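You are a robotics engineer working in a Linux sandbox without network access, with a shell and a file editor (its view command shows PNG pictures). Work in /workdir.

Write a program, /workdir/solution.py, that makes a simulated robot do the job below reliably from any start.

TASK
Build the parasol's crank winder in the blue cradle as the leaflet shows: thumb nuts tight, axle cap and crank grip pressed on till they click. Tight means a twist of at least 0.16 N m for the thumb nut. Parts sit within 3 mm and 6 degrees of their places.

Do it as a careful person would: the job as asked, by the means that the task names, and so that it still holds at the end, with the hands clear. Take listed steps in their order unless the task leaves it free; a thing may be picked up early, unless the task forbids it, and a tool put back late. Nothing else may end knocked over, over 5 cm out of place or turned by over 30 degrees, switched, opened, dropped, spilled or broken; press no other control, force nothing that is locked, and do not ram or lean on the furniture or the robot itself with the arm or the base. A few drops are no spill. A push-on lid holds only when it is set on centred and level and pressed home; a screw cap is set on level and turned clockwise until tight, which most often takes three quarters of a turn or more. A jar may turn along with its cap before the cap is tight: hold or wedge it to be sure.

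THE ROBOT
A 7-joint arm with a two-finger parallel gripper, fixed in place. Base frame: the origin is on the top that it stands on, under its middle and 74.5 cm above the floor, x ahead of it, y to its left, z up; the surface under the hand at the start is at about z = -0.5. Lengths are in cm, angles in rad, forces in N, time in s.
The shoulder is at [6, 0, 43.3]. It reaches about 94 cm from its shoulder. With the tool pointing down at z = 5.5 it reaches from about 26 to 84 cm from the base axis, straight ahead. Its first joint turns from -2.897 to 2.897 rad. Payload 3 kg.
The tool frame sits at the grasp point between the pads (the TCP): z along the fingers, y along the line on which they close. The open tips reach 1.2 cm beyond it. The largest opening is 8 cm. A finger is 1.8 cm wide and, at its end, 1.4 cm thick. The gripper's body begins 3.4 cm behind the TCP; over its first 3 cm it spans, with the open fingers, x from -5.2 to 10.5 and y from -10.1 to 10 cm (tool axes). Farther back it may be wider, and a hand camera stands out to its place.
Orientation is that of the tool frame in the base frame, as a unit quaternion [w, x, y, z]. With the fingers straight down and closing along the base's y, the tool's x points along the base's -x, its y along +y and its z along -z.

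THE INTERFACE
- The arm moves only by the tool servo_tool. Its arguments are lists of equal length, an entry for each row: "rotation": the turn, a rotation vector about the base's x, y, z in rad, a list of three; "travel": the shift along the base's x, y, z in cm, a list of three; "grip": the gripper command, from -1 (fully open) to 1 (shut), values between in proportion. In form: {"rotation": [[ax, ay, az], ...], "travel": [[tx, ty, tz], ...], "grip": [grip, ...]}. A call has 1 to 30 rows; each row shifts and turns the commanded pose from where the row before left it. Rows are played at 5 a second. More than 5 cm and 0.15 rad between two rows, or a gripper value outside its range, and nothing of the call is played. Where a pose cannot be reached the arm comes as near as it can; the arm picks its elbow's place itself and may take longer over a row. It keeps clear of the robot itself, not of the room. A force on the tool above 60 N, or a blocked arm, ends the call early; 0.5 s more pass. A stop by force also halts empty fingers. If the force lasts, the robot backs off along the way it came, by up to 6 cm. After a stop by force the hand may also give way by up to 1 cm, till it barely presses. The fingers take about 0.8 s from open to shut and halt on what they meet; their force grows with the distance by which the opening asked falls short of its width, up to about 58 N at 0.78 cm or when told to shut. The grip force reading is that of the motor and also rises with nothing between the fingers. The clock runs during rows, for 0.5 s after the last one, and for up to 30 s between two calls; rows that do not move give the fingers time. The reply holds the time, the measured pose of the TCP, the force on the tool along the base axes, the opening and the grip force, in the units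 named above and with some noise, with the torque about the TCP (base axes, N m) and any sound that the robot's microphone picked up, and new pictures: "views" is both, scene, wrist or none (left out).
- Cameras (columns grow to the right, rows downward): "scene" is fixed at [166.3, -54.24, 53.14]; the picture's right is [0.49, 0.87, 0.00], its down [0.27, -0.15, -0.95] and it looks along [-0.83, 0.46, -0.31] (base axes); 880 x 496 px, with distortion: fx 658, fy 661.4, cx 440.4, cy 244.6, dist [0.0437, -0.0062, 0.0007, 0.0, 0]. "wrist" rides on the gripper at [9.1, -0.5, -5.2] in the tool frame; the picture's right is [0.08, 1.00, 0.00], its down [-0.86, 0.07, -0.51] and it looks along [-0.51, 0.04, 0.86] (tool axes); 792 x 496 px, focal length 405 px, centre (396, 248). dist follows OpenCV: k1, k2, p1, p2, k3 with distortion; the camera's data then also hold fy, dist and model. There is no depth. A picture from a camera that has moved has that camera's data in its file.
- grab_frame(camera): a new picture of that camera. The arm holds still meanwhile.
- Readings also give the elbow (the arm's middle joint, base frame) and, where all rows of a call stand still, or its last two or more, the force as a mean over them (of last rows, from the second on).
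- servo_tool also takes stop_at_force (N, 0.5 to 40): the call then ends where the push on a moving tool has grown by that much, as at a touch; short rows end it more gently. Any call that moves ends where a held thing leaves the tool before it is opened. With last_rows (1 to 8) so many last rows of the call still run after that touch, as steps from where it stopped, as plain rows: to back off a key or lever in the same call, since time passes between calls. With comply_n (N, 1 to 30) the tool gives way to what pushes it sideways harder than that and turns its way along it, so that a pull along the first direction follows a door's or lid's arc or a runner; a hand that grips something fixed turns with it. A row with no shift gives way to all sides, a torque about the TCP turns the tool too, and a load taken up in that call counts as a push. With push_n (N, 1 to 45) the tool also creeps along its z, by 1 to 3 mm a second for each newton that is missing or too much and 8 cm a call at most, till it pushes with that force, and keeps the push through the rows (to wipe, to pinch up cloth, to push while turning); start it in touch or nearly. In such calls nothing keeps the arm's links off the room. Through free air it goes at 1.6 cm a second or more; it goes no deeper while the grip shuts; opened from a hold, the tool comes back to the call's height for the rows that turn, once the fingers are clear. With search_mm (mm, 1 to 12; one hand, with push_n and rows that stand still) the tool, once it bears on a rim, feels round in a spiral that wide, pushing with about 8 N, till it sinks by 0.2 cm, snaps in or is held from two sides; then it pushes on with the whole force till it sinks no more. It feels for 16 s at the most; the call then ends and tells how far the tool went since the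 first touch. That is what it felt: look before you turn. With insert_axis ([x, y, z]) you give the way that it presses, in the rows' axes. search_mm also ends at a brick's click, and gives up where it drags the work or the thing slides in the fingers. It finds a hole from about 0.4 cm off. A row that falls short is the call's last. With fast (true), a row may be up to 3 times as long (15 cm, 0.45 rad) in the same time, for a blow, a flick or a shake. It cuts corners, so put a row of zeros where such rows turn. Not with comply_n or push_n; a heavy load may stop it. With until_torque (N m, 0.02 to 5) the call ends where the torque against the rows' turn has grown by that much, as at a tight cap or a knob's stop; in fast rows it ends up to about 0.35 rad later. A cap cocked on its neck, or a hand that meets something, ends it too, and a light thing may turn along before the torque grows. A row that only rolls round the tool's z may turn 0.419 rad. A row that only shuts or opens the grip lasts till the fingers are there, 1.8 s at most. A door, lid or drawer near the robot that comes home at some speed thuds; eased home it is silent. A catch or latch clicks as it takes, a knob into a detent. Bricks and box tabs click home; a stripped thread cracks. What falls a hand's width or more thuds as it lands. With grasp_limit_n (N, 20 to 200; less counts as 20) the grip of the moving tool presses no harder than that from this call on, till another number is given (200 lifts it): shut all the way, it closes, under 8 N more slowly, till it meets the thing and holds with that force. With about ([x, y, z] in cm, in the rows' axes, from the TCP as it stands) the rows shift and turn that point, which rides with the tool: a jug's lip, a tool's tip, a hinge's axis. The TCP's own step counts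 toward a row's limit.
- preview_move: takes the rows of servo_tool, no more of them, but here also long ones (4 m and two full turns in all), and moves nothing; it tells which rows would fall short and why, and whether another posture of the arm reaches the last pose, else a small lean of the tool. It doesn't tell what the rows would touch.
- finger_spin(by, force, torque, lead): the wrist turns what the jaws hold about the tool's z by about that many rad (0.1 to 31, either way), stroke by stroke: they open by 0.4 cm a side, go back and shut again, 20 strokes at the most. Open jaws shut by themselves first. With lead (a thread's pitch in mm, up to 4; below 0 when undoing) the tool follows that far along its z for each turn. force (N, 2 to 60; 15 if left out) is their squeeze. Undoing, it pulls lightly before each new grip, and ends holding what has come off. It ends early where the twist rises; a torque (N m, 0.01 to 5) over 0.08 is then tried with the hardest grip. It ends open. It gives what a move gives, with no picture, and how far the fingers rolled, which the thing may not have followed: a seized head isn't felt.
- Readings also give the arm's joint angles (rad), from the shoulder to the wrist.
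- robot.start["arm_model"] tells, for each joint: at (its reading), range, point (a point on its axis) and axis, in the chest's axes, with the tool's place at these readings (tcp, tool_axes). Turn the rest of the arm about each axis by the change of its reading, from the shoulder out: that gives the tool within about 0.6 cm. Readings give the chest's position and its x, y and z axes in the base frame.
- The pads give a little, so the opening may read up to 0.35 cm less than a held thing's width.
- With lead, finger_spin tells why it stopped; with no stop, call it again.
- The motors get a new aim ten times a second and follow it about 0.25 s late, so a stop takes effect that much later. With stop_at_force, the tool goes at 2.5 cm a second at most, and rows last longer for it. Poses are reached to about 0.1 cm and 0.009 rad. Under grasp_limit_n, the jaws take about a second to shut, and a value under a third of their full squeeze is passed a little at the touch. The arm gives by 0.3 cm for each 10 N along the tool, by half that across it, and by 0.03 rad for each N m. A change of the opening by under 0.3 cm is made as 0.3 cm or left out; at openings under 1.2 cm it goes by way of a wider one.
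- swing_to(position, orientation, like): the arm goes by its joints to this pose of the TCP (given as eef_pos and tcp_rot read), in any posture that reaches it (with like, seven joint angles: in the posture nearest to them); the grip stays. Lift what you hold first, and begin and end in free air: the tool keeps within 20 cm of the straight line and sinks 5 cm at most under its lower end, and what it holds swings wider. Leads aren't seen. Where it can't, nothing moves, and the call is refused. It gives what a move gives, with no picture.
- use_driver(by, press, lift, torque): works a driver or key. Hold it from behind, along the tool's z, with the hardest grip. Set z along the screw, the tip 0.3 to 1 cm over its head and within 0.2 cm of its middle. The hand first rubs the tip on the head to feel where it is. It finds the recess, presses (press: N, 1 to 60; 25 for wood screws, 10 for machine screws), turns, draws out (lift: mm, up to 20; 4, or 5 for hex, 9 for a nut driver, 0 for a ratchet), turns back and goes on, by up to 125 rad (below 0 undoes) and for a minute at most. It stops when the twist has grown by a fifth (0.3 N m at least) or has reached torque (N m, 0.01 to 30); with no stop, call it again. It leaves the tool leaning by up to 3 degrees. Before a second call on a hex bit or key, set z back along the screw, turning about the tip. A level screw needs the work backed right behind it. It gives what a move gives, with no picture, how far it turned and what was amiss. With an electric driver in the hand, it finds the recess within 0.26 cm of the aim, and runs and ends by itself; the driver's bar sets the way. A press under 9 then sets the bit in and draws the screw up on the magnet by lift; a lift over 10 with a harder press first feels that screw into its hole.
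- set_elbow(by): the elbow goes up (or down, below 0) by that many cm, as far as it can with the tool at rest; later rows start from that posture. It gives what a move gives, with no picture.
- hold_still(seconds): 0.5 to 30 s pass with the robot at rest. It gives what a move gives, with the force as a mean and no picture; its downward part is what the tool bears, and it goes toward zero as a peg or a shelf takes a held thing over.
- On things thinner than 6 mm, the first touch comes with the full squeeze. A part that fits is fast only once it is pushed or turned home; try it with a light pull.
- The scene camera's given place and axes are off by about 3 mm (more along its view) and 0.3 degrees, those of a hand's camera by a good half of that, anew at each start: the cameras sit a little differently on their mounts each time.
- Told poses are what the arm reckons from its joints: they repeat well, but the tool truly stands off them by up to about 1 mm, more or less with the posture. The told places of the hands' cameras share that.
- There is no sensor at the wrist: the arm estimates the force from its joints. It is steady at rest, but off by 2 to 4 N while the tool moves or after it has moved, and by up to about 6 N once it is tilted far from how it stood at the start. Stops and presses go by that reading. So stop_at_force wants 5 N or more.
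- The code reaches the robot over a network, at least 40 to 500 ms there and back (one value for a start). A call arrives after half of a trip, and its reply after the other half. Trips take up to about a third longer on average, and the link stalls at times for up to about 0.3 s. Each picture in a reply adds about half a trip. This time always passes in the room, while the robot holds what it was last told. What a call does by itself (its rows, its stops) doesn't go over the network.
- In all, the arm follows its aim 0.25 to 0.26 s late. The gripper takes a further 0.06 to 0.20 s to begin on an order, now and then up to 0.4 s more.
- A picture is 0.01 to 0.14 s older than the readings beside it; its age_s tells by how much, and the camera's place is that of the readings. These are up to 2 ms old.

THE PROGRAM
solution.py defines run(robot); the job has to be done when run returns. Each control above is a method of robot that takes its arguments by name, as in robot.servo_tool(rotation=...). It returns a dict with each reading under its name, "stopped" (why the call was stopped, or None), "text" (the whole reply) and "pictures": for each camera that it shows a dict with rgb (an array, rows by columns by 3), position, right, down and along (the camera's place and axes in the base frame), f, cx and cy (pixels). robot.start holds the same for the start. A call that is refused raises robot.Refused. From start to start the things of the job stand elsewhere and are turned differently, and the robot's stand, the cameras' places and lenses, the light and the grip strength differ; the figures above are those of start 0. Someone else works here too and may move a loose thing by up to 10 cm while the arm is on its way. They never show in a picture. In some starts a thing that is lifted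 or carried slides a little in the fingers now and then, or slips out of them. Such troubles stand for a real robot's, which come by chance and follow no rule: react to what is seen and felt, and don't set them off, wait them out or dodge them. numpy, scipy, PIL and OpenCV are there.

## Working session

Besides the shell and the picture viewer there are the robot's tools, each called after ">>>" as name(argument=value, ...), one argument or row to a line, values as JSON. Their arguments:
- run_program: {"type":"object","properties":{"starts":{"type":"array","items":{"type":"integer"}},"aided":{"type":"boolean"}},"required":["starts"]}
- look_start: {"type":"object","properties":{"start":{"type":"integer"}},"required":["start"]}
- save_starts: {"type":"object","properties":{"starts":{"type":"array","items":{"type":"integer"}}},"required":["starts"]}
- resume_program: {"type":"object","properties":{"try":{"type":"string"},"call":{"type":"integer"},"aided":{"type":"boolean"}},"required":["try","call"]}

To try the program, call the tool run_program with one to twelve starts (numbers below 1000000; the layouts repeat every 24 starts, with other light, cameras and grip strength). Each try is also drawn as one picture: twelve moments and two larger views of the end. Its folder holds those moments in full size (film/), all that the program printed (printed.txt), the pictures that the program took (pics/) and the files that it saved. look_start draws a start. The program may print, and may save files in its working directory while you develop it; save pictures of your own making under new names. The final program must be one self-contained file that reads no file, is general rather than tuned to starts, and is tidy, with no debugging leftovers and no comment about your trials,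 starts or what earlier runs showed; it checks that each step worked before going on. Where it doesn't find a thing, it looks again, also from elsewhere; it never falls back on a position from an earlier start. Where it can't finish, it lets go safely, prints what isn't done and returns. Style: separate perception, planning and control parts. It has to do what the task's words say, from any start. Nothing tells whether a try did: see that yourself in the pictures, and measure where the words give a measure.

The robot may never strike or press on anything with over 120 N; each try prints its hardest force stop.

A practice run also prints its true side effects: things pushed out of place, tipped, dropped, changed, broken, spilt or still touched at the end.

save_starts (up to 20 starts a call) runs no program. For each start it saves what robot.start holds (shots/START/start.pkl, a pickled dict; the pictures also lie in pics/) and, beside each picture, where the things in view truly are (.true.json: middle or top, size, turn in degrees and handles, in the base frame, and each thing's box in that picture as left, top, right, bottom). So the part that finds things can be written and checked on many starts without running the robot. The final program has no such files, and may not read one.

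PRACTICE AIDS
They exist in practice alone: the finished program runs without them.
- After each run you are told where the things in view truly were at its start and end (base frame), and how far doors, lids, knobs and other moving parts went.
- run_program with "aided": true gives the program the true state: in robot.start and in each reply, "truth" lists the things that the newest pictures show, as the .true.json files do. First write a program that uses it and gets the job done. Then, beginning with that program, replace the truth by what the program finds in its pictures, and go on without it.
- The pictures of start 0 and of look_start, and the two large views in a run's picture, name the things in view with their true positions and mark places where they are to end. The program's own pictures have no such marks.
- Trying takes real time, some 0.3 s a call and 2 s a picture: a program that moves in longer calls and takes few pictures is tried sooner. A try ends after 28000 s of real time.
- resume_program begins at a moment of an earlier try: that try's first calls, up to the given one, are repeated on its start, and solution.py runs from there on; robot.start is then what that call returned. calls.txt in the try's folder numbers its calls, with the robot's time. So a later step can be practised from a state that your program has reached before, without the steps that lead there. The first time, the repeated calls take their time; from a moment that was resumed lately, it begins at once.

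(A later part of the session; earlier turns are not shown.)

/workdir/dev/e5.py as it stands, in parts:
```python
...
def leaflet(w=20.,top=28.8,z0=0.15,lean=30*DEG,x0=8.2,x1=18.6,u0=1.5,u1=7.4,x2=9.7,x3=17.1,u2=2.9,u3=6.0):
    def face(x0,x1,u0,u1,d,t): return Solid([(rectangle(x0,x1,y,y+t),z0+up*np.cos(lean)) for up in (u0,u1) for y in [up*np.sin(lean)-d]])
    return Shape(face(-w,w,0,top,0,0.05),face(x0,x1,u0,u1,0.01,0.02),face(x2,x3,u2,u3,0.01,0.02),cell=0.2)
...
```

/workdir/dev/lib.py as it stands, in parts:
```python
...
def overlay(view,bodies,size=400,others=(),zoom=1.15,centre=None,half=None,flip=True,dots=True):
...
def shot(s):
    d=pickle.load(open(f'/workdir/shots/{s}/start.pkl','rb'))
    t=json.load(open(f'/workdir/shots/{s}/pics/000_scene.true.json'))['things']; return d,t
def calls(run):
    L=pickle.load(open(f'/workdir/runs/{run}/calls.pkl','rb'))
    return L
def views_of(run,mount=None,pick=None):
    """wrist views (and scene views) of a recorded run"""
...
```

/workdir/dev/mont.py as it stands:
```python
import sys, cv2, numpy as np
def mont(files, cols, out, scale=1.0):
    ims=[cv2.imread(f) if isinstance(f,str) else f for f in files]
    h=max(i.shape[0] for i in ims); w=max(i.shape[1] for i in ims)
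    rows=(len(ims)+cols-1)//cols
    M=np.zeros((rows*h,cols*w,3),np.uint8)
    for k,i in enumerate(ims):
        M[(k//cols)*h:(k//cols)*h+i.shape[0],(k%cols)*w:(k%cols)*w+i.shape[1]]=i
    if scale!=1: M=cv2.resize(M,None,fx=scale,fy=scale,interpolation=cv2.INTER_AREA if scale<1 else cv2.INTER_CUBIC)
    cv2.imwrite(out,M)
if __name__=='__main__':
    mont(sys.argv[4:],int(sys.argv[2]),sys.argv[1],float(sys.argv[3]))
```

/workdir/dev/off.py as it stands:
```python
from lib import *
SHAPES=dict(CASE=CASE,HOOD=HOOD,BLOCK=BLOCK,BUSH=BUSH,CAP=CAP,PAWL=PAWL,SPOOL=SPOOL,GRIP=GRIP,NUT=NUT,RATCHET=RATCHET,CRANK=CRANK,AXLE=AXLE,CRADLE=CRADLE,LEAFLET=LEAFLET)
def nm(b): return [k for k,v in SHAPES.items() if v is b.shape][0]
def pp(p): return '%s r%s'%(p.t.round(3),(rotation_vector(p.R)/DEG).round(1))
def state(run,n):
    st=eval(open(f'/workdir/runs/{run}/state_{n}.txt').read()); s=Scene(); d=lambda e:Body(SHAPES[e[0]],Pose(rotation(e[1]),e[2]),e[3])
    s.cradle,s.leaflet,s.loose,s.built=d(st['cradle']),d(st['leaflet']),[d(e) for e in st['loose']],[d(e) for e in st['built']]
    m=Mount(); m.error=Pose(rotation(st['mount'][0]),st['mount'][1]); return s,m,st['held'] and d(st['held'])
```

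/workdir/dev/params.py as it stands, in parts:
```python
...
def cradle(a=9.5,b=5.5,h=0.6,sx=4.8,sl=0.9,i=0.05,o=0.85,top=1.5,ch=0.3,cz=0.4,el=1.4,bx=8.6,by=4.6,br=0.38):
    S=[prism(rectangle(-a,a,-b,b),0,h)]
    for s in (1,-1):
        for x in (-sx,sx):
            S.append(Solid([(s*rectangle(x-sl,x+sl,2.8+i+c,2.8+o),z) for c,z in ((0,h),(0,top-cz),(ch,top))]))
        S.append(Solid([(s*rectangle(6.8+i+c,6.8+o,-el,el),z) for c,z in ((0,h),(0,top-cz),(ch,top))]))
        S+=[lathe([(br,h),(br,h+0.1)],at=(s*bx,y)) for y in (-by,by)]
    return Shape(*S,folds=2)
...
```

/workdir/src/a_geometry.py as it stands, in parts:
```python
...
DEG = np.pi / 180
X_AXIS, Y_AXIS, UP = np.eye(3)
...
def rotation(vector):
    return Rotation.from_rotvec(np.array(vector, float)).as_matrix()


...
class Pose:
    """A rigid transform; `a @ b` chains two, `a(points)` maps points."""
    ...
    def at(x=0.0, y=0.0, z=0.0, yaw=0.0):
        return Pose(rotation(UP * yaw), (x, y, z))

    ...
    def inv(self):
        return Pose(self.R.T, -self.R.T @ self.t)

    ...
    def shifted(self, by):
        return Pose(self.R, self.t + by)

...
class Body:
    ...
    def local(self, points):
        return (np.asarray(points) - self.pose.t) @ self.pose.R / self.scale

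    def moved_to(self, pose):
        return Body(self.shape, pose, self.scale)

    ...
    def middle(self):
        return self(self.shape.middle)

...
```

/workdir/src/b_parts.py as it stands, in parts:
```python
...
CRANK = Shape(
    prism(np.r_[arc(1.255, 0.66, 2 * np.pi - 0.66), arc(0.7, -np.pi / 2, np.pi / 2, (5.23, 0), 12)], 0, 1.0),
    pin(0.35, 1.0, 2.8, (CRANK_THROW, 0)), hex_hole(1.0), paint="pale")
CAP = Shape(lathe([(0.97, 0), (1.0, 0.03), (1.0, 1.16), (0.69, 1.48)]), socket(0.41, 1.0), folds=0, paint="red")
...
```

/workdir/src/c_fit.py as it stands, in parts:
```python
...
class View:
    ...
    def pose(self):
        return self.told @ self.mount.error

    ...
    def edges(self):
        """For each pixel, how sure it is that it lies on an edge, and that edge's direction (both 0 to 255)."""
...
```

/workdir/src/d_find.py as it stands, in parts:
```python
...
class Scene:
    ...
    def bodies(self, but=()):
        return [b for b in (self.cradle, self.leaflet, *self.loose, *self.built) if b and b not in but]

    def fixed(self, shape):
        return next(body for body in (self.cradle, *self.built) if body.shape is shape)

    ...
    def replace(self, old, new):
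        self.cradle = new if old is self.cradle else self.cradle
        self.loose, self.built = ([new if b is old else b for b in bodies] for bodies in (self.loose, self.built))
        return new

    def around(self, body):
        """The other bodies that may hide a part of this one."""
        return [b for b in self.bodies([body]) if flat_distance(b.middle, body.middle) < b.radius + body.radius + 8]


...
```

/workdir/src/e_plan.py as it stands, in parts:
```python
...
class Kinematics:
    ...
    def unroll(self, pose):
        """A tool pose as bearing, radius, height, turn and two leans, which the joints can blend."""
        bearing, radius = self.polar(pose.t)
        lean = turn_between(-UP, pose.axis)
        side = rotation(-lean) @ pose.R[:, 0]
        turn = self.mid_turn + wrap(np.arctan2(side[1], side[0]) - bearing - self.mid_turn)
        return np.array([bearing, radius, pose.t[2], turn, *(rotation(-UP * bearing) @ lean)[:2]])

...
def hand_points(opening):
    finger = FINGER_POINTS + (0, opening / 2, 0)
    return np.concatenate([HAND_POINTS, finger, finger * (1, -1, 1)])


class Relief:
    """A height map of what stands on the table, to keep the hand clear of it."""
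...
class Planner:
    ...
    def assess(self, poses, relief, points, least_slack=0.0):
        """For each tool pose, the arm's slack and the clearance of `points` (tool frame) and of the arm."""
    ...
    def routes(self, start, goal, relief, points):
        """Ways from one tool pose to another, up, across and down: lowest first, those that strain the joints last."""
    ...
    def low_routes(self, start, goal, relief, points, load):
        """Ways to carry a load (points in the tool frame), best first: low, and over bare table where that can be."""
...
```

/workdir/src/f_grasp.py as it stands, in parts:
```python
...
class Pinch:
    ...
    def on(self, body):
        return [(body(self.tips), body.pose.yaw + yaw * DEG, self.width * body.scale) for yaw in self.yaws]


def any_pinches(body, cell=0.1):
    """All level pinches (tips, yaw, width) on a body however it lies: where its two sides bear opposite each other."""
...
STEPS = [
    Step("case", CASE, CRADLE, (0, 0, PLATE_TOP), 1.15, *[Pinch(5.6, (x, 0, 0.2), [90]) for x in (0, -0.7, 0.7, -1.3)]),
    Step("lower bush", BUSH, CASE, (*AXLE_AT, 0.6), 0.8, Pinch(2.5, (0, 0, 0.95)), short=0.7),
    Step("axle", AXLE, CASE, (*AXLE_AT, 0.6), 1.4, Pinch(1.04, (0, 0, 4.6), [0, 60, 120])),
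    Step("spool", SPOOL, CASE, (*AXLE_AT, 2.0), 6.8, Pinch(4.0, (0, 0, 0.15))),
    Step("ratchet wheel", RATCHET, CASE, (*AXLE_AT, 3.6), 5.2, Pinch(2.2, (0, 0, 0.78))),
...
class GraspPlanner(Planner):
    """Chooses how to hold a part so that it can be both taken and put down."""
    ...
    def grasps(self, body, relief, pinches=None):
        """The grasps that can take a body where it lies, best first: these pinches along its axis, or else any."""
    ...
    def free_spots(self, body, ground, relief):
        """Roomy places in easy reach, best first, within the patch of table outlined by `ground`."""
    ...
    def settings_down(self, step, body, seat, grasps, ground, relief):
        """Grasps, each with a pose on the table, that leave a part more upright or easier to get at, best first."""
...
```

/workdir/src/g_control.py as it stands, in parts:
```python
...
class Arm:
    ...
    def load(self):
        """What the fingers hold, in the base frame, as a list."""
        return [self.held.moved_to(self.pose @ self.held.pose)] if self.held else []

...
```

```bash
cd /workdir/dev && cat > v36.py <<'E'
from off import *
run='047_start277'
s,m,_=state(run,649); W,_=views_of(run,m,pick=[122,123,126,127,128,129])
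b=[b for b in s.loose if b.shape is CRANK][0]
print(pp(b.pose),pp(s.cradle.pose.inv@b.pose),s.cradle.pose.t,s.cradle.pose.yaw/DEG)
ims=[overlay(v,[b],size=420,others=s.around(b),zoom=2.2) for v in W]
cv2.imwrite('/workdir/view/v36.png',np.vstack([np.hstack(ims[:3]),np.hstack(ims[3:])]))
E
python3 v36.py
cat > v37.py <<'E'
from lib import *
import os
for s in sorted(map(int,os.listdir('/workdir/shots'))):
    t=json.load(open(f'/workdir/shots/{s}/pics/000_scene.true.json'))['things']
    cr=[x for x in t if 'cradle' in x['name']]
    odd=[(x['name'],x.get('tilt'),x['centre'],round(float(np.hypot(*(np.array(x['centre'])-cr[0]['centre'])[:2])),1) if cr else None) for x in t if (x.get('tilt') or 0)>5]
    if odd: print(s,s%24,odd)
E
python3 v37.py
```

```text
[44.675 12.73   1.604] r[119.2  53.4  31.2] [-0.076 -9.285  1.634] r[121.5  46.   27.7] [43.662 21.961 -0.029] 6.729100953655907
0 0 [('crank grip', 83, [45.6, 17.3, 0.6], None)]
1 1 [('crank grip', 83, [81.1, 1.3, 1.0], None)]
2 2 [('crank grip', 83, [27.6, -45.9, 0.4], None)]
3 3 [('crank grip', 83, [49.5, 35.8, 0.6], None)]
4 4 [('crank grip', 83, [73.4, 36.9, 0.3], None)]
5 5 [('crank grip', 83, [56.3, -8.2, 0.6], None)]
6 6 [('crank grip', 83, [52.2, 34.7, 0.2], None)]
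7 7 [('crank grip', 83, [42.5, 47.7, 1.1], None)]
8 8 [('crank grip', 83, [68.6, 51.2, 0.8], None)]
9 9 [('crank grip', 83, [43.4, 18.0, 0.2], None)]
10 10 [('crank grip', 83, [25.9, 24.7, 0.7], None)]
11 11 [('crank grip', 83, [40.2, -32.8, 0.6], None)]
12 12 [('crank grip', 83, [56.3, -11.8, 0.2], None)]
13 13 [('crank arm', 90, [47.7, 11.8, 0.9], None), ('crank grip', 83, [71.4, 42.2, 1.0], None)]
14 14 [('crank grip', 83, [16.9, -35.9, 1.0], None)]
15 15 [('crank grip', 83, [43.3, 32.3, 0.7], None)]
16 16 [('crank grip', 83, [69.1, 49.1, 0.8], None)]
17 17 [('crank grip', 83, [21.0, 52.1, 1.0], None)]
18 18 [('crank grip', 83, [62.7, 4.4, 0.7], None)]
19 19 [('crank grip', 83, [28.5, -6.5, 0.4], None)]
20 20 [('crank grip', 83, [33.1, 9.2, 0.9], None)]
21 21 [('crank grip', 83, [30.1, -35.6, 1.0], None)]
22 22 [('crank grip', 83, [51.9, -33.9, 0.2], None)]
23 23 [('crank grip', 83, [46.0, -7.2, 0.4], None)]
24 0 [('crank grip', 83, [45.6, 17.3, 0.6], None)]
25 1 [('crank grip', 83, [81.1, 1.3, 1.0], None)]
26 2 [('crank grip', 83, [27.6, -45.9, 0.4], None)]
27 3 [('crank grip', 83, [49.5, 35.7, 0.6], None)]
28 4 [('crank grip', 83, [73.4, 36.8, 0.3], None)]
29 5 [('crank grip', 83, [56.3, -8.2, 0.6], None)]
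37 13 [('crank grip', 83, [71.4, 42.1, 1.0], None)]
48 0 [('crank grip', 83, [45.6, 17.3, 0.6], None)]
61 13 [('crank grip', 83, [71.4, 42.2, 1.0], None)]
72 0 [('crank grip', 83, [45.6, 17.3, 0.6], None)]
100 4 [('crank grip', 83, [73.4, 36.8, 0.3], None)]
101 5 [('crank grip', 83, [56.3, -8.2, 0.6], None)]
102 6 [('crank grip', 83, [52.2, 34.8, 0.2], None)]
103 7 [('crank grip', 83, [42.5, 47.7, 1.1], None)]
104 8 [('crank grip', 83, [68.7, 51.1, 0.8], None)]
105 9 [('crank grip', 83, [43.4, 18.0, 0.2], None)]
106 10 [('crank grip', 83, [25.9, 24.7, 0.7], None)]
107 11 [('crank grip', 83, [40.2, -32.8, 0.6], None)]
108 12 [('crank grip', 83, [56.3, -11.8, 0.2], None)]
109 13 [('crank grip', 83, [71.4, 42.2, 1.0], None)]
110 14 [('crank grip', 83, [16.9, -35.8, 1.0], None)]
111 15 [('crank grip', 83, [43.3, 32.3, 0.7], None)]
112 16 [('crank grip', 83, [69.1, 49.1, 0.8], None)]
113 17 [('crank grip', 83, [21.0, 52.2, 1.0], None)]
114 18 [('crank grip', 83, [62.7, 4.3, 0.7], None)]
115 19 [('crank grip', 83, [28.5, -6.5, 0.4], None)]
116 20 [('crank grip', 83, [33.1, 9.2, 0.9], None)]
117 21 [('crank grip', 83, [30.1, -35.6, 1.0], None)]
118 22 [('crank grip', 83, [51.9, -33.9, 0.2], None)]
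119 23 [('crank grip', 83, [46.0, -7.2, 0.4], None)]
120 0 [('crank grip', 83, [45.6, 17.3, 0.6], None)]
121 1 [('crank grip', 83, [81.1, 1.3, 1.0], None)]
122 2 [('crank grip', 83, [27.6, -45.9, 0.4], None)]
123 3 [('crank grip', 83, [49.5, 35.7, 0.6], None)]
124 4 [('crank grip', 83, [73.4, 36.8, 0.3], None)]
125 5 [('crank grip', 83, [56.3, -8.2, 0.6], None)]
126 6 [('crank grip', 83, [52.2, 34.7, 0.2], None)]
127 7 [('crank grip', 83, [42.5, 47.7, 1.1], None)]
128 8 [('crank grip', 83, [68.7, 51.1, 0.8], None)]
129 9 [('crank grip', 83, [43.4, 18.0, 0.2], None)]
130 10 [('crank grip', 83, [25.9, 24.7, 0.7], None)]
131 11 [('crank grip', 83, [40.2, -32.8, 0.6], None)]
132 12 [('crank grip', 83, [56.3, -11.8, 0.2], None)]
133 13 [('crank arm', 153, [47.6, 13.0, 0.6], None), ('crank grip', 83, [71.4, 42.1, 1.0], None)]
134 14 [('crank grip', 83, [16.9, -35.9, 1.0], None)]
135 15 [('crank grip', 83, [43.3, 32.3, 0.7], None)]
136 16 [('crank grip', 83, [69.1, 49.1, 0.8], None)]
137 17 [('crank grip', 83, [21.0, 52.1, 1.0], None)]
138 18 [('crank grip', 83, [62.7, 4.3, 0.7], None)]
139 19 [('crank grip', 83, [28.5, -6.5, 0.4], None)]
140 20 [('crank grip', 83, [33.1, 9.2, 0.9], None)]
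141 21 [('crank grip', 83, [30.1, -35.6, 1.0], None)]
142 22 [('crank grip', 83, [51.9, -33.9, 0.2], None)]
143 23 [('crank grip', 83, [46.0, -7.2, 0.4], None)]
144 0 [('crank grip', 83, [45.6, 17.3, 0.6], None)]
145 1 [('crank grip', 83, [81.1, 1.3, 1.0], None)]
146 2 [('crank grip', 83, [27.6, -45.9, 0.4], None)]
147 3 [('crank grip', 83, [49.5, 35.8, 0.6], None)]
148 4 [('crank grip', 83, [73.4, 36.8, 0.3], None)]
149 5 [('crank grip', 83, [56.3, -8.2, 0.6], None)]
150 6 [('crank grip', 83, [52.2, 34.7, 0.2], None)]
151 7 [('crank grip', 83, [42.5, 47.7, 1.1], None)]
152 8 [('crank grip', 83, [68.6, 51.2, 0.8], None)]
153 9 [('crank grip', 83, [43.4, 17.9, 0.2], None)]
154 10 [('crank grip', 83, [25.9, 24.7, 0.7], None)]
155 11 [('crank grip', 83, [40.2, -32.8, 0.6], None)]
156 12 [('crank grip', 83, [56.3, -11.8, 0.2], None)]
157 13 [('crank grip', 83, [71.4, 42.2, 1.0], None)]
158 14 [('crank grip', 83, [16.9, -35.9, 1.0], None)]
159 15 [('crank grip', 83, [43.3, 32.3, 0.7], None)]
160 16 [('crank grip', 83, [69.1, 49.1, 0.8], None)]
161 17 [('crank grip', 83, [21.0, 52.1, 1.0], None)]
162 18 [('crank grip', 83, [62.7, 4.4, 0.7], None)]
163 19 [('crank grip', 83, [28.5, -6.5, 0.4], None)]
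164 20 [('crank grip', 83, [33.1, 9.2, 0.9], None)]
165 21 [('crank grip', 83, [30.1, -35.6, 1.0], None)]
166 22 [('crank grip', 83, [51.9, -33.9, 0.2], None)]
167 23 [('crank grip', 83, [46.0, -7.2, 0.4], None)]
168 0 [('crank grip', 83, [45.6, 17.4, 0.6], None)]
169 1 [('crank grip', 83, [81.1, 1.3, 1.0], None)]
170 2 [('crank grip', 83, [27.6, -45.9, 0.4], None)]
171 3 [('crank grip', 83, [49.5, 35.8, 0.6], None)]
172 4 [('crank grip', 83, [73.4, 36.8, 0.3], None)]
173 5 [('crank grip', 83, [56.3, -8.3, 0.6], None)]
174 6 [('crank grip', 83, [52.2, 34.7, 0.2], None)]
175 7 [('crank grip', 83, [42.5, 47.7, 1.1], None)]
176 8 [('crank grip', 83, [68.6, 51.2, 0.8], None)]
177 9 [('crank grip', 83, [43.4, 18.0, 0.2], None)]
178 10 [('crank grip', 83, [25.9, 24.6, 0.7], None)]
179 11 [('crank grip', 83, [40.2, -32.8, 0.6], None)]
180 12 [('crank grip', 83, [56.3, -11.8, 0.2], None)]
181 13 [('crank arm', 131, [47.7, 14.1, 0.8], None), ('crank grip', 83, [71.4, 42.1, 1.0], None)]
182 14 [('crank grip', 83, [16.9, -35.9, 1.0], None)]
183 15 [('crank grip', 83, [43.3, 32.3, 0.7], None)]
184 16 [('crank grip', 83, [69.2, 49.1, 0.8], None)]
185 17 [('crank grip', 83, [21.0, 52.1, 1.0], None)]
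186 18 [('crank grip', 83, [62.7, 4.4, 0.7], None)]
187 19 [('crank grip', 83, [28.5, -6.5, 0.4], None)]
188 20 [('crank grip', 83, [33.1, 9.2, 0.9], None)]
189 21 [('crank grip', 83, [30.1, -35.6, 1.0], None)]
190 22 [('crank grip', 83, [51.9, -33.9, 0.2], None)]
191 23 [('crank grip', 83, [46.0, -7.2, 0.4], None)]
192 0 [('crank grip', 83, [45.6, 17.3, 0.6], None)]
193 1 [('crank grip', 83, [81.1, 1.3, 1.0], None)]
194 2 [('crank grip', 83, [27.6, -45.9, 0.4], None)]
195 3 [('crank grip', 83, [49.5, 35.8, 0.6], None)]
196 4 [('crank grip', 83, [73.4, 36.8, 0.3], None)]
197 5 [('crank grip', 83, [56.3, -8.3, 0.6], None)]
198 6 [('crank grip', 83, [52.2, 34.7, 0.2], None)]
199 7 [('crank grip', 83, [42.5, 47.7, 1.1], None)]
1001 17 [('crank grip', 83, [21.0, 52.1, 1.0], None)]
1002 18 [('crank grip', 83, [62.7, 4.3, 0.7], None)]
1003 19 [('crank grip', 83, [28.5, -6.5, 0.4], None)]
1004 20 [('crank grip', 83, [33.1, 9.2, 0.9], None)]
1005 21 [('crank grip', 83, [30.1, -35.6, 1.0], None)]
50006 14 [('crank grip', 83, [16.9, -35.9, 1.0], None)]
50007 15 [('crank grip', 83, [43.3, 32.3, 0.7], None)]
50008 16 [('crank grip', 83, [69.1, 49.1, 0.8], None)]
50009 17 [('crank grip', 83, [21.0, 52.1, 1.0], None)]
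999999 15 [('crank grip', 83, [43.3, 32.3, 0.7], None)]
```

View /workdir/view/v36.png

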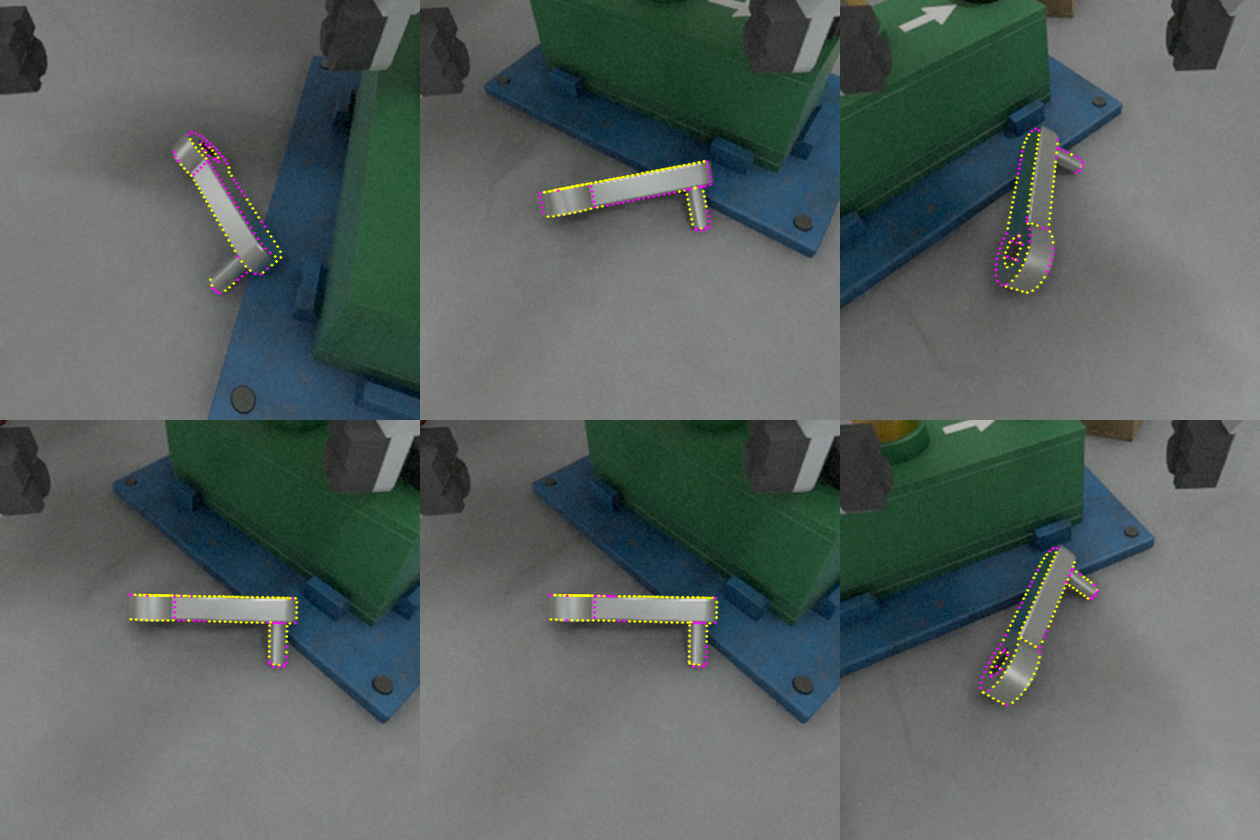

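```bash
cd /workdir/dev && cat > v38.py <<'E'
from off import *
run='047_start277'
s,m,_=state(run,649); d,_=shot(133); P=GraspPlanner(d); K=P.kinematics
st=eval(open(f'/workdir/runs/{run}/state_649.txt').read())
b=[b for b in s.loose if b.shape is CRANK][0]; rel=Relief(s.table,s.bodies([b]))
pin=list(any_pinches(b)); print(len(pin))
for t,y,w in pin: print(b.local(t).round(2),t.round(2),round(y/DEG),round(w,2))
G=P.grasps(b,rel); print(len(G), b.pose.R)
E
python3 v38.py; cat v32.py; sed -n 1,290p ../src/a_geometry.py
```

```text
5
[ 2.3  -0.53  1.25] [46.84 14.21  0.51] 53 7.65
[ 2.3  -0.53  0.78] [46.53 14.45  0.81] 53 7.65
[ 2.28 -0.77  1.55] [46.92 14.15  0.11] 53 7.65
[ 2.32 -0.23  1.02] [46.84 14.21  0.91] 53 7.65
[ 2.27 -0.83  1.01] [46.53 14.45  0.41] 53 7.65
0 [[ 0.64   0.433  0.635]
 [ 0.765 -0.43  -0.479]
 [ 0.066  0.792 -0.607]]
from off import *
run='044_start133'; s,m,_=state(run,498); C=calls(run); P=GraspPlanner(C[0][2]); del C
st=eval(open(f'/workdir/runs/{run}/state_498.txt').read()); places=np.array(st['places'])
s.loose=[b for b in s.loose if b.shape is not CRANK]; built=s.built
def settle(b):
    c=b.shape.edges[:,0]-b.shape.bulk.mean(0); d=-b.pose.R[2]; h=lambda D:(c@D.T).max(0)
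    for _ in range(200):
        D=cone(d,2*DEG,72); k=np.argmin(h(D))
        if h(D)[k]>=h(d[None])[0]-1e-4: break
        d=D[k]
    b=b.moved_to(b.pose.turned(turn_between(b.pose.R@d,-UP),about=b.middle)); return b.moved_to(b.pose.shifted(UP*(s.table-b.lowest)))
for k in map(int,sys.argv[1:]):
    step=STEPS[k]; s.built=built[:k]
    if k>10: s.built=built+[Body(CRANK,s.fixed(HOOD).pose@Pose(t=STEPS[10].seat*s.scale),s.scale)]
    rel=Relief(s.table,s.bodies()); h=s.fixed(step.host); seat=Pose.at(*h(step.seat),h.pose.yaw); print(step.name,len(step.ways_down()[0]))
    for r in step.shape.rests[1:]:
      for yaw in (0.3,1.7,3.3) if step.shape is CRANK else (1,):
        b=Body(step.shape,Pose.at(60,8,s.table,yaw)@Pose(r.R,r.t*s.scale),s.scale); out=['%.0f'%(b.tilt/DEG)]; t0=time.time()
        for i in range(5):
            if P.fittings(step,b,seat,rel): out.append('OK'); break
            o=next(P.settings_down(step,b,seat,P.grasps(b,rel),places,rel),None)
            if not o: out.append('STUCK'); break
            g=b.moved_to(o[1]); b=settle(g); out.append('(%.0f)%.0f'%(g.tilt/DEG,b.tilt/DEG)+('y%.0f@%s'%(b.pose.yaw/DEG,b.middle.round()) if i>2 else ''))
        print('  ',*out,'%.0fs'%(time.time()-t0),flush=True)
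"""Builds the parasol's crank winder in the blue cradle, step by step as the leaflet shows.

The file has five parts: geometry and part drawings, perception, planning, control, and the job.
Lengths are in cm, angles in rad, forces in N.
"""
import contextlib
import itertools
from functools import cached_property, lru_cache

import cv2
import numpy as np
from scipy import ndimage
from scipy.spatial import ConvexHull
from scipy.spatial.transform import Rotation

# ======================================================================================
# Geometry
# ======================================================================================

DEG = np.pi / 180
X_AXIS, Y_AXIS, UP = np.eye(3)


def unit(v):
    v = np.asarray(v, float)
    return v / np.maximum(np.linalg.norm(v, axis=-1, keepdims=True), 1e-12)


def wrap(angle, period=2 * np.pi):
    return (angle + period / 2) % period - period / 2


def rotation(vector):
    return Rotation.from_rotvec(np.array(vector, float)).as_matrix()


def rotation_vector(matrix):
    return Rotation.from_matrix(matrix).as_rotvec()


def heading(angle):
    return np.array([np.cos(angle), np.sin(angle), 0.0])


def angle_between(a, b):
    return float(np.arccos(np.clip(unit(a) @ unit(b), -1, 1)))


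def turn_between(a, b):
    """The rotation vector that takes one direction to another."""
    return unit(np.cross(a, b) + (1e-9, 0, 0)) * angle_between(a, b)


def flat_distance(a, b):
    return float(np.hypot(a[0] - b[0], a[1] - b[1]))


class Pose:
    """A rigid transform; `a @ b` chains two, `a(points)` maps points."""

    def __init__(self, R=None, t=(0, 0, 0)):
        self.R = np.eye(3) if R is None else np.array(R, float)
        self.t = np.array(t, float)

    @staticmethod
    def at(x=0.0, y=0.0, z=0.0, yaw=0.0):
        return Pose(rotation(UP * yaw), (x, y, z))

    def __matmul__(self, other):
        return Pose(self.R @ other.R, self.R @ other.t + self.t)

    def __call__(self, points):
        return np.asarray(points, float) @ self.R.T + self.t

    @property
    def inv(self):
        return Pose(self.R.T, -self.R.T @ self.t)

    @property
    def axis(self):
        return self.R[:, 2]

    @property
    def yaw(self):
        return float(np.arctan2(self.R[1, 0] - self.R[0, 1], self.R[0, 0] + self.R[1, 1]))

    def shifted(self, by):
        return Pose(self.R, self.t + by)

    def turned(self, vector, about=None):
        turn = rotation(vector)
        about = self.t if about is None else np.asarray(about, float)
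        return Pose(turn @ self.R, about + turn @ (self.t - about))

    def step_to(self, other):
        """The shift and the turn (a rotation vector) that lead to the other pose."""
        return other.t - self.t, rotation_vector(other.R @ self.R.T)


def ring(radius, sides=48, at=(0, 0)):
    angles = (np.arange(sides) + 0.5) * 2 * np.pi / sides
    return np.c_[np.cos(angles), np.sin(angles)] * radius + at


def cone(axis, angle, count=8):
    """Directions all round an axis, at an angle to it."""
    return np.c_[ring(np.sin(angle), count), np.full(count, np.cos(angle))] @ rotation(turn_between(UP, axis)).T


def rectangle(x0, x1, y0, y1):
    return np.array([(x0, y0), (x1, y0), (x1, y1), (x0, y1)], float)


def disc(radius):
    """A round brush of so many cells, to widen maps with."""
    return cv2.getStructuringElement(cv2.MORPH_ELLIPSE, (2 * round(radius) + 1,) * 2)


class Solid:
    """Counter-clockwise outlines at rising heights, joined into a body or a hole."""

    def __init__(self, layers, hole=False):
        self.rings = np.array([np.c_[outline, np.full(len(outline), z)] for outline, z in layers])
        self.hole = hole

    def edges(self):
        """Each edge as its two ends and the normals of its two faces."""
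        rings, ahead = self.rings, np.roll(self.rings, -1, axis=1)
        walls = unit(np.cross(ahead[1:] - rings[:-1], rings[1:] - ahead[:-1]))
        walls = -walls if self.hole else walls
        cap = np.broadcast_to(UP, walls[:1].shape)
        faces = np.concatenate([-cap, walls, cap])
        level = np.stack([rings, ahead, faces[:-1], faces[1:]], axis=2)
        upright = np.stack([rings[:-1], rings[1:], np.roll(walls, 1, axis=1), walls], axis=2)
        return np.concatenate([level.reshape(-1, 4, 3), upright.reshape(-1, 4, 3)])

    def outline_at(self, z):
        heights = self.rings[:, 0, 2]
        if not heights[0] <= z < heights[-1]:
            return None
        k = np.searchsorted(heights, z, side="right") - 1
        share = (z - heights[k]) / (heights[k + 1] - heights[k])
        return (self.rings[k] * (1 - share) + self.rings[k + 1] * share)[:, :2]


def lathe(profile, at=(0, 0), **kind):
    return Solid([(ring(r, at=at), z) for r, z in profile], **kind)


def hexagon(profile, **kind):
    return Solid([(ring(flats / np.sqrt(3), 6), z) for flats, z in profile], **kind)


def prism(outline, z0, z1, **kind):
    return Solid([(np.array(outline, float), z) for z in (z0, z1)], **kind)


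class Shape:
    """The drawing of a thing: its edges, for matching to pictures, and its volume, for hiding."""

    def __init__(self, *solids, folds=1, reversible=False, paint=None, cell=0.05):
        self.solids = solids
        self.paint = paint
        self.folds = folds  # how often it looks the same in one turn about z; 0 for round things
        self.reversible = reversible  # whether it is the same upside down
        self.cell = cell
        self.edges = np.concatenate([solid.edges() for solid in solids])
        self.sharp = np.einsum("ij,ij->i", self.edges[:, 2], self.edges[:, 3]) < np.cos(25 * DEG)
        self.low, self.high = self.edges[:, 0].min(0), self.edges[:, 0].max(0)
        self.middle = (self.low + self.high) / 2
        self.radius = np.linalg.norm(self.high - self.low) / 2

    @cached_property
    def voxels(self):
        nx, ny, nz = np.ceil((self.high - self.low) / self.cell).astype(int)
        grid = np.zeros((nz, ny, nx), np.uint8)
        for solid in self.solids:
            for k in range(nz):
                outline = solid.outline_at(self.low[2] + (k + 0.5) * self.cell)
                if outline is not None:
                    corners = np.round(((outline - self.low[:2]) / self.cell - 0.5) * 16)
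                    cv2.fillPoly(grid[k], [corners.astype(np.int32)], int(not solid.hole), shift=4)
        return ndimage.binary_erosion(grid.transpose(2, 1, 0))

    @cached_property
    def bulk(self):
        """A few hundred points spread through the volume."""
        cells = np.argwhere(self.voxels)
        return self.low + (cells[::len(cells) // 400 + 1] + 0.5) * self.cell

    @cached_property
    def skin(self):
        """Points all over the surface."""
        solid = np.pad(self.voxels, 1)
        return self.low + (np.argwhere(ndimage.binary_dilation(solid) & ~solid) - 0.5) * self.cell

    def lying_on(self, downs, apart):
        """Poses on a table, the middle over the origin, with each distinct one of these directions pointing down."""
        poses, marks = [], []
        for down in downs[np.argsort(downs[:, 2])]:
            x, y, z = down
            mark = np.hypot(x, y) * heading(self.folds * np.arctan2(y, x)) + z * UP
            if z * self.reversible < 0.1 and all(angle_between(mark, other) > apart for other in marks):
                turn = rotation(turn_between(down, -UP))
                poses.append(Pose(turn, [*(-turn @ self.middle)[:2], (self.edges[:, 0] @ down).max()]))
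                marks.append(mark)
        return poses

    @cached_property
    def rests(self):
        """The poses in which it can lie by itself, the upright one first."""
        hull = ConvexHull(self.edges[:, 0] - self.bulk.mean(0))
        stable = [plane[:3] for plane in hull.equations
                  if (hull.points @ cone(plane[:3], 5 * DEG, 180).T).max(0).min() > -plane[3] - 0.005]
        return self.lying_on(np.array(stable), 12 * DEG)

    @cached_property
    def leanings(self):
        """Poses leaning every which way."""
        z = np.linspace(-1, 1, 500)
        downs = np.array([np.sqrt(1 - z[k] ** 2) * heading(2.4 * k) + z[k] * UP for k in range(len(z))])
        return self.lying_on(downs, (18 if self.folds else 9) * DEG)

    def contour(self, eye, spacing):
        """Samples (edge numbers, shares along them) of the edges that face an eye."""
        start, end = self.edges[:, 0], self.edges[:, 1]
        sight = unit(eye - (start + end) / 2)
        facing = np.einsum("ikj,ij->ik", self.edges[:, 2:], sight) > 0
        shown = np.flatnonzero(np.where(self.sharp, facing.any(1), facing[:, 0] != facing[:, 1]))
        lengths = np.linalg.norm(np.cross((end - start)[shown], sight[shown]), axis=1) + 1e-9
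        ends = np.cumsum(lengths)
        marks = np.arange(spacing / 2, ends[-1], spacing)
        k = np.searchsorted(ends, marks)
        return shown[k], 1 - (ends[k] - marks) / lengths[k]

    def holds(self, points):
        """Which of the points lie inside."""
        cells = np.clip(((points - self.low) / self.cell).astype(int), 0, np.array(self.voxels.shape) - 1)
        return self.voxels[cells[..., 0], cells[..., 1], cells[..., 2]]

    def hides(self, points, eye):
        """Which of the points this shape hides from an eye."""
        rays = unit(eye - points)
        rays[np.abs(rays) < 1e-9] = 1e-9
        a, b = (self.low - points) / rays, (self.high - points) / rays
        enter = np.maximum(np.minimum(a, b).max(1), self.cell)
        leave = np.maximum(a, b).min(1)
        hidden = np.zeros(len(points), bool)
        hit = np.flatnonzero(leave > enter)
        if len(hit):
            steps = enter[hit, None] + (leave - enter)[hit, None] * np.linspace(0, 1, 40) ** 1.5
            hidden[hit] = self.holds(points[hit, None] + rays[hit, None] * steps[..., None]).any(1)
        return hidden


class Body:
    """A shape at a pose and a size."""

    def __init__(self, shape, pose, scale=1.0):
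        self.shape, self.pose, self.scale = shape, pose, scale

    def __call__(self, points):
        return self.pose(np.asarray(points, float) * self.scale)

    def local(self, points):
        return (np.asarray(points) - self.pose.t) @ self.pose.R / self.scale

    def moved_to(self, pose):
        return Body(self.shape, pose, self.scale)

    @property
    def middle(self):
        return self(self.shape.middle)

    @property
    def radius(self):
        return self.shape.radius * self.scale

    @property
    def lowest(self):
        return self(self.shape.edges[:, 0])[:, 2].min()

    @property
    def tilt(self):
        return angle_between(self.pose.axis, UP)
```

```bash
cd /workdir && grep -n "axle cap" -A8 runs/047_start279/log.txt | cut -c1-220 | sed -n 1,22p; tail -22 runs/047_start279/calls_log.txt | cut -c1-250; cat src/g_control.py
```

```text
158:[393 p97] ===== axle cap STATE 671
159-[395 p99] measure 0.78 0.78 moved [ 0.01  0.01 -0.08] tilt 0.01 low 0.03
160-[395 p99] aside [-0.09  0.36  1.38] r[-139.3  106.9    8.5] tilt 7.00 [ 4.02 39.52 -0.33] r[  0.   0. 160.]
161-[400 p100] closed 1.82 want 1.99 [-0.06  0.03 -0.02] r[0.2 0.1 0.1]
162:axle cap: no clear route was found
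163:[404 p100] ===== axle cap STATE 691
164:axle cap: no clear route was found
165:[406 p100] ===== axle cap STATE 694
166:axle cap: no clear route was found
167:[408 p100] ===== axle cap STATE 697
168:axle cap: no clear route was found
169:[410 p100] ===== axle cap STATE 700
170:axle cap: no clear route was found
171:[412 p100] ===== axle cap STATE 703
172:axle cap: no clear route was found
173:[414 p100] ===== axle cap STATE 706
174:axle cap: no clear route was found
175:[416 p100] ===== axle cap STATE 709
176:axle cap: no clear route was found
177:[418 p100] ===== axle cap STATE 712
178:axle cap: no clear route was found
179:[420 p100] ===== axle cap STATE 715
421 servo_ 1071.2 [0.0, 0.0, 0.0] {'grasp_limit_n': 200} -> [25.63, 34.86, 29.63] F [-0.73, -2.35, 1.22] Tz -0.21 op 1.82 60.8
422 servo_ 1076.0 [0.0, 0.0, 0.0]  -> [25.6, 34.84, 29.67] F [-2.1, -1.3, 0.5] Tz -0.22 op 1.82 61.3
423 servo_ 1077.4 [0.0, 0.0, 0.0] {'grasp_limit_n': 200} -> [25.6, 34.85, 29.64] F [-2.05, -1.21, 0.67] Tz -0.22 op 1.82 60.7
424 servo_ 1082.2 [0.0, 0.0, 0.0]  -> [25.6, 34.83, 29.66] F [-1.0, -3.1, 1.5] Tz -0.14 op 1.82 61.5
425 servo_ 1083.6 [0.0, 0.0, 0.0] {'grasp_limit_n': 200} -> [25.6, 34.85, 29.65] F [-1.09, -2.84, 1.43] Tz -0.16 op 1.82 61.1
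426 servo_ 1088.4 [0.0, 0.0, 0.0]  -> [25.64, 34.86, 29.73] F [-0.5, -1.8, 1.7] Tz -0.17 op 1.82 61.1
427 servo_ 1089.9 [0.0, 0.0, 0.0] {'grasp_limit_n': 200} -> [25.64, 34.86, 29.68] F [-0.65, -2.05, 1.7] Tz -0.16 op 1.82 60.8
428 servo_ 1094.7 [0.0, 0.0, 0.0]  -> [25.62, 34.82, 29.69] F [-2.1, -0.8, -0.4] Tz -0.18 op 1.82 60.9
429 servo_ 1096.1 [0.0, 0.0, 0.0] {'grasp_limit_n': 200} -> [25.63, 34.82, 29.65] F [-2.12, -0.76, -0.4] Tz -0.19 op 1.82 61.0
430 servo_ 1100.9 [0.0, 0.0, 0.0]  -> [25.63, 34.82, 29.67] F [-2.2, -2.6, 0.2] Tz -0.23 op 1.82 61.1
431 servo_ 1102.3 [0.0, 0.0, 0.0] {'grasp_limit_n': 200} -> [25.63, 34.82, 29.66] F [-2.24, -2.55, -0.08] Tz -0.22 op 1.82 61.1
432 servo_ 1107.0 [0.0, 0.0, 0.0]  -> [25.63, 34.86, 29.67] F [-1.5, -1.1, 0.5] Tz -0.21 op 1.82 61.1
433 servo_ 1108.4 [0.0, 0.0, 0.0] {'grasp_limit_n': 200} -> [25.64, 34.86, 29.65] F [-1.64, -0.88, 0.44] Tz -0.22 op 1.82 61.2
434 servo_ 1113.2 [0.0, 0.0, 0.0]  -> [25.64, 34.89, 29.68] F [-2.1, -1.5, 1.8] Tz -0.22 op 1.82 61.1
435 servo_ 1114.6 [0.0, 0.0, 0.0] {'grasp_limit_n': 200} -> [25.65, 34.89, 29.65] F [-2.12, -1.59, 1.67] Tz -0.22 op 1.82 61.1
436 servo_ 1119.4 [0.0, 0.0, 0.0]  -> [25.6, 34.82, 29.73] F [-0.7, 0.1, 2.2] Tz -0.22 op 1.82 61.0
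437 servo_ 1120.8 [0.0, 0.0, 0.0] {'grasp_limit_n': 200} -> [25.6, 34.81, 29.69] F [-0.73, 0.22, 2.05] Tz -0.21 op 1.82 60.6
438 servo_ 1125.6 [0.0, 0.0, 0.0]  -> [25.63, 34.83, 29.7] F [-1.8, -1.3, 1.0] Tz -0.32 op 1.82 61.2
439 servo_ 1127.0 [0.0, 0.0, 0.0] {'grasp_limit_n': 200} -> [25.64, 34.84, 29.68] F [-2.06, -1.3, 0.84] Tz -0.32 op 1.82 60.7
440 servo_ 1131.8 [0.0, 0.0, 0.0]  -> [25.63, 34.82, 29.68] F [-2.3, -1.9, 0.7] Tz -0.35 op 1.82 60.7
441 servo_ 1133.2 [0.0, 0.0, 0.0] {'grasp_limit_n': 200} -> [25.62, 34.83, 29.65] F [-2.19, -1.79, 0.91] Tz -0.35 op 1.82 61.6
442 servo_ 1137.9 [0.0, 0.0, 0.0]  -> [25.62, 34.88, 29.76] F [-1.1, -3.0, 0.7] Tz -0.04 op 1.82 61.1
# ======================================================================================
# Control
# ======================================================================================


class Arm:
    """Drives the tool through poses and keeps its latest readings."""

    STILL = np.zeros(3), np.zeros(3)
    ROLL = 0.4  # the turn of one row that only rolls the tool
    GIVE = np.array([0.015, 0.015, 0.03])  # cm for each N, with the tool pointing down
    EMPTY = 0.25  # shut fingers that hold something are open by more than this

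    def __init__(self, robot):
        self.robot = robot
        self.mount = Mount()
        self.held = None  # the body in the fingers, in the tool frame
        self.clicked = False
        self._read(robot.start)
        self.aim = self.pose
        self.width = self.opening
        self.camera = self.pose.inv @ self.look().told

    def _read(self, reply):
        w, x, y, z = reply["tcp_rot"]
        self.pose = Pose(Rotation.from_quat([x, y, z, w]).as_matrix(), reply["eef_pos"])
        self.opening, self.joints = reply["opening"], np.array(reply["joint angles"])
        self.force, self.torque = np.array(reply["contact_force"]), reply["wrist_torque"][2]
        self.clicked |= any(sound in str(reply.get("heard")) for sound in ("snap", "click"))
        return reply

    @property
    def twisted(self):
        """Whether the elbow has drifted to one side, or the wrist has turned over."""
        return abs(self.joints[2]) > 0.5 or abs(self.joints[4]) > 1.6

    @property
    def load(self):
        """What the fingers hold, in the base frame, as a list."""
        return [self.held.moved_to(self.pose @ self.held.pose)] if self.held else []

    @property
    def hull(self):
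        """Points all over the hand and what it holds, in the tool frame."""
        load = [self.held(self.held.shape.bulk), self.held(self.held.shape.edges[::3, 0])] if self.held else []
        return np.concatenate([hand_points(max(self.opening, self.width)), *load])

    def _subdivide(self, poses, stride):
        """The way from the commanded pose through these poses, in steps that fit into one row each."""
        steps = []
        for a, b in zip([self.aim, *poses], poses):
            shift, turn = a.step_to(b)
            count = int(max(np.linalg.norm(shift) / stride, np.linalg.norm(turn) / 0.145)) + 1
            steps += [a.shifted(shift * k / count).turned(turn * k / count) for k in range(1, count + 1)]
        return steps

    def _rows(self, poses):
        return [a.step_to(b) for a, b in zip([self.aim, *poses], poses)]

    def _arguments(self, rows, widths=None):
        widths = np.full(len(rows), self.width) if widths is None else np.array(widths)
        return dict(travel=[shift.tolist() for shift, _ in rows], rotation=[turn.tolist() for _, turn in rows],
                    grip=np.clip(1 - 2 * widths / FULL_OPENING, -1, 1).tolist())

    def reaches(self, poses):
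        """Whether the robot's own check finds all of these poses in reach, one after the other."""
        rows = self._rows(poses[::-1][::len(poses) // 30 + 1][::-1])
        return "would fall short" not in self.robot.preview_move(**self._arguments(rows))["text"]

    def follow(self, poses, stride=4.5, **options):
        """Moves through the poses, by at most `stride` in each row; gives why it was stopped, or None."""
        stopped = None
        while poses and not stopped:
            poses = self._subdivide(poses, stride)
            leg, poses = poses[:30], poses[30:]
            reply = self._read(self.robot.servo_tool(**self._arguments(self._rows(leg)), **options))
            stopped, fell_short = reply["stopped"], "out of reach" in reply["text"]
            self.aim = self.pose if stopped or fell_short else leg[-1]
            if fell_short and np.linalg.norm(self.pose.step_to(leg[-1]), axis=1) @ (1, 10) > 0.7:
                stopped = stopped or "out of reach"
        if self.held and ("left the tool" in str(stopped) or self.opening < self.EMPTY):
            raise Trouble("it slipped out of the fingers")
        return stopped

    def move(self, poses, gently=False):
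        """Moves through poses where nothing should be in the way; `gently` is slow, and stops at a touch."""
        stopped = self.follow(poses, 0.5, stop_at_force=14) if gently else self.follow(poses)
        if stopped:
            raise Trouble(f"a move ended early ({stopped.split(';')[0]})")

    def feel(self, pose, force):
        """Creeps toward a pose until the tool is there or is pushed back with this force, then eases off."""
        self.follow([pose], 0.2, stop_at_force=force)
        if np.linalg.norm(self.aim.t - self.pose.t) > 0.3:
            self.follow([self.pose])

    def feel_for_hole(self):
        self.follow([self.aim] * 2, push_n=10, search_mm=3, insert_axis=[0, 0, -1])
        self.aim = self.pose

    def push_down(self, home):
        """Pushes straight down, harder and harder, till something clicks or the tool sinks no more; then eases off.

        At the height `home`, a light push is enough to tell that it sinks no more.
        """
        start, rest, push = self.aim, self.force, np.zeros(3)
        for _ in range(14):
            height = self.pose.t[2]
            stopped = self.follow([self.aim.shifted(self.GIVE * np.maximum(push - 53 * UP, -11))], 0.06)
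            push = self.force - rest
            note("push", push[2], height - self.pose.t[2], push[:2], self.clicked)
            firm = push[2] > (18 if self.pose.t[2] < home + 0.05 else 48)
            if stopped or self.clicked or (firm and self.pose.t[2] > height - 0.03):
                break
        self.follow([Pose(start.R, [*start.t[:2], self.pose.t[2] + 0.3])], 0.15)

    def settle(self, pose, within=0.03, tries=4):
        """Nudges the tool until its measured pose is the one asked."""
        if np.linalg.norm(self.aim.step_to(pose)) > 0.01:
            self.follow([pose])
        for _ in range(tries):
            shift, turn = self.pose.step_to(pose)
            if np.linalg.norm(shift * (1, 1, 0.5)) < within and np.linalg.norm(turn) < 0.006:
                break
            self.follow([self.aim.shifted(0.6 * shift).turned(0.6 * turn)])
        self.aim = pose

    def raise_elbow(self):
        self._read(self.robot.set_elbow(by=30))

    def untwist(self, bearing, roll):
        """Swings the arm into the posture with upper arm and forearm in one upright plane; needs free air."""
        _, pitch, twist, elbow, wrist, bend, _ = self.joints
        like = np.array([bearing, pitch * np.cos(twist), 0, elbow, 0, bend * np.cos(wrist), roll]).tolist()
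        x, y, z, w = Rotation.from_matrix(self.aim.R).as_quat().tolist()
        with contextlib.suppress(self.robot.Refused):
            self._read(self.robot.swing_to(position=self.aim.t.tolist(), orientation=[w, x, y, z], like=like))
            self.aim = self.pose

    def set_width(self, width):
        """Opens or shuts the fingers, with their full force; gives the opening."""
        self.width = min(width, FULL_OPENING)
        self._read(self.robot.servo_tool(**self._arguments([self.STILL]), grasp_limit_n=200))
        return self.opening

    def twirl(self, rolls, advance):
        """One quick clockwise stroke on a free-running nut, with a grip so light that it slips when the nut seats."""
        forth, back = ([(np.zeros(3), self.aim.axis * self.ROLL * way)] * rolls for way in (1, -1))
        rows = [self.STILL, (self.aim.axis * advance, np.zeros(3)), *forth, self.STILL, *back]
        widths = [0] * (rolls + 2) + [self.width] * (rolls + 1)
        stopped = self._read(self.robot.servo_tool(**self._arguments(rows, widths), grasp_limit_n=20))["stopped"]
        self.aim = self.pose if stopped else self.aim @ Pose.at(z=advance)
        if stopped:
            raise Trouble(f"a stroke was {stopped}")

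    def tighten(self, torque):
        """One slow clockwise stroke with the hardest grip, till a nut resists with about this torque.

        Gives the torque that the nut then bears at rest: what the reading loses as the fingers let go.
        """
        start, width = self.aim, self.width
        self.set_width(0)
        self.follow([start @ Pose.at(yaw=angle) for angle in np.linspace(0.1, 2.8, 28)], until_torque=torque)
        self.follow([self.aim @ Pose.at(yaw=0.06)] * 3)
        loaded = self.torque
        self.set_width(width)
        borne = loaded - self.torque
        note("tighten", (start.inv @ self.pose).yaw, borne)
        self.move([start])
        return borne

    def look(self):
        """A wrist picture."""
        picture = self.robot.grab_frame(camera="wrist")["pictures"]["wrist"]
        return View(picture, self.mount, self.pose, [Body(jaws(round(self.opening, 1)), self.pose), *self.load])

    def look_from_afar(self):
        """A picture of the fixed camera."""
        return View(self.robot.grab_frame(camera="scene")["pictures"]["scene"], Mount())
```

```bash
cd /workdir/dev && cat > v39.py <<'E'
from off import *
run='047_start279'
s,m,_=state(run,671); C=calls(run); P=GraspPlanner(C[0][2]); K=P.kinematics
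n=0
for i,(name,kw,r) in enumerate(C):
    if 676<=i<=694: print(i,name,(r.get('text') or '')[:230].replace('\n',' ') if name=='preview_move' else r.get('eef_pos'))
del C
st=eval(open(f'/workdir/runs/{run}/state_671.txt').read()); places=np.array(st['places'])
b=[b for b in s.loose if b.shape is CAP][0]; rel=Relief(s.table,s.bodies([b])); step=STEPS[11]
print('cap',b.middle,'leaflet',pp(s.leaflet.pose),'cradle',pp(s.cradle.pose),[(nm(x),x.middle.round(1)) for x in s.loose]); print(s.cradle.local(b.middle))
h=s.fixed(step.host); seat=Pose.at(*h(step.seat),h.pose.yaw)
print(len(P.grasps(b,rel,step.pinches[0].on(b))),len(P.grasps(b,rel)))
print([x.round(1) for x in itertools.islice(P.free_spots(b,places,rel),6)])
st2=eval(open(f'/workdir/runs/{run}/state_694.txt').read()); aim=Pose(rotation(st2['aim'][0]),st2['aim'][1])
for g,goal in itertools.islice(P.settings_down(step,b,seat,P.grasps(b,rel),places,rel),4):
    T=(goal@g.hold).shifted(1.3*UP); held=b.moved_to(g.hold.inv); hull=np.concatenate([hand_points(1.82),held(held.shape.bulk),held(held.shape.edges[::3,0])])
    print(pp(goal),K.unroll(T),P.assess([T],rel,hull),len(list(P.routes(aim,T,rel,hull))),len(list(P.low_routes(aim,T,rel,hull,held(held.shape.bulk)))))
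E
python3 v39.py
```

```text
676 servo_tool [22.66, 31.09, 7.32]
677 grab_frame None
678 preview_move every row is in reach
679 preview_move every row is in reach
680 preview_move every row is in reach
681 servo_tool [22.94, 29.67, 3.49]
682 grab_frame None
683 servo_tool [22.76, 29.89, 1.5]
684 servo_tool [22.89, 29.94, 1.5]
685 servo_tool [22.81, 30.01, 1.12]
686 servo_tool [22.82, 30.01, 1.11]
687 preview_move every row is in reach
688 servo_tool [22.82, 29.98, 4.41]
689 servo_tool [25.5, 34.85, 29.66]
690 set_elbow [25.52, 34.86, 29.67]
691 swing_to [25.64, 34.85, 29.66]
692 servo_tool [25.63, 34.84, 29.65]
693 preview_move every row is in reach
694 servo_tool [25.66, 34.8, 29.7]
cap [23.001 29.602  0.514] leaflet [38.62  37.754 -0.239] r[-0.   0.  12.4] cradle [37.924 18.225 -0.331] r[0.  0.  7.7] [('BLOCK', array([53.7, 20.7,  1. ])), ('CAP', array([23. , 29.6,  0.5])), ('GRIP', array([43.2, 32.3,  0.8]))]
[-13.333  13.333   0.848]
0 27
[array([ 4. , 39.5, -0.3]), array([44. ,  3.5, -0.3]), array([52. ,  5.5, -0.3]), array([64. , 31.5, -0.3]), array([-2. , 35.5, -0.3]), array([60. ,  7.5, -0.3])]
[ 4.018 39.519 -0.331] r[  0.   0. -40.] [ 1.621 39.533  2.346  3.179  0.004 -0.123] (array([0.711]), array([1.])) 12 8
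[44.018  3.519 -0.331] r[  0.   0. -80.] [ 0.091 38.154  2.346  4.01   0.093 -0.08 ] (array([0.841]), array([2.])) 19 13
[52.018  5.519 -0.331] r[0. 0. 0.] [ 0.119 46.355  2.346  5.379  0.097  0.076] (array([1.]), array([2.])) 18 13
[64.018 31.519 -0.331] r[0. 0. 0.] [ 0.497 66.023  2.346  5.001  0.118  0.034] (array([1.]), array([2.])) 20 13
```

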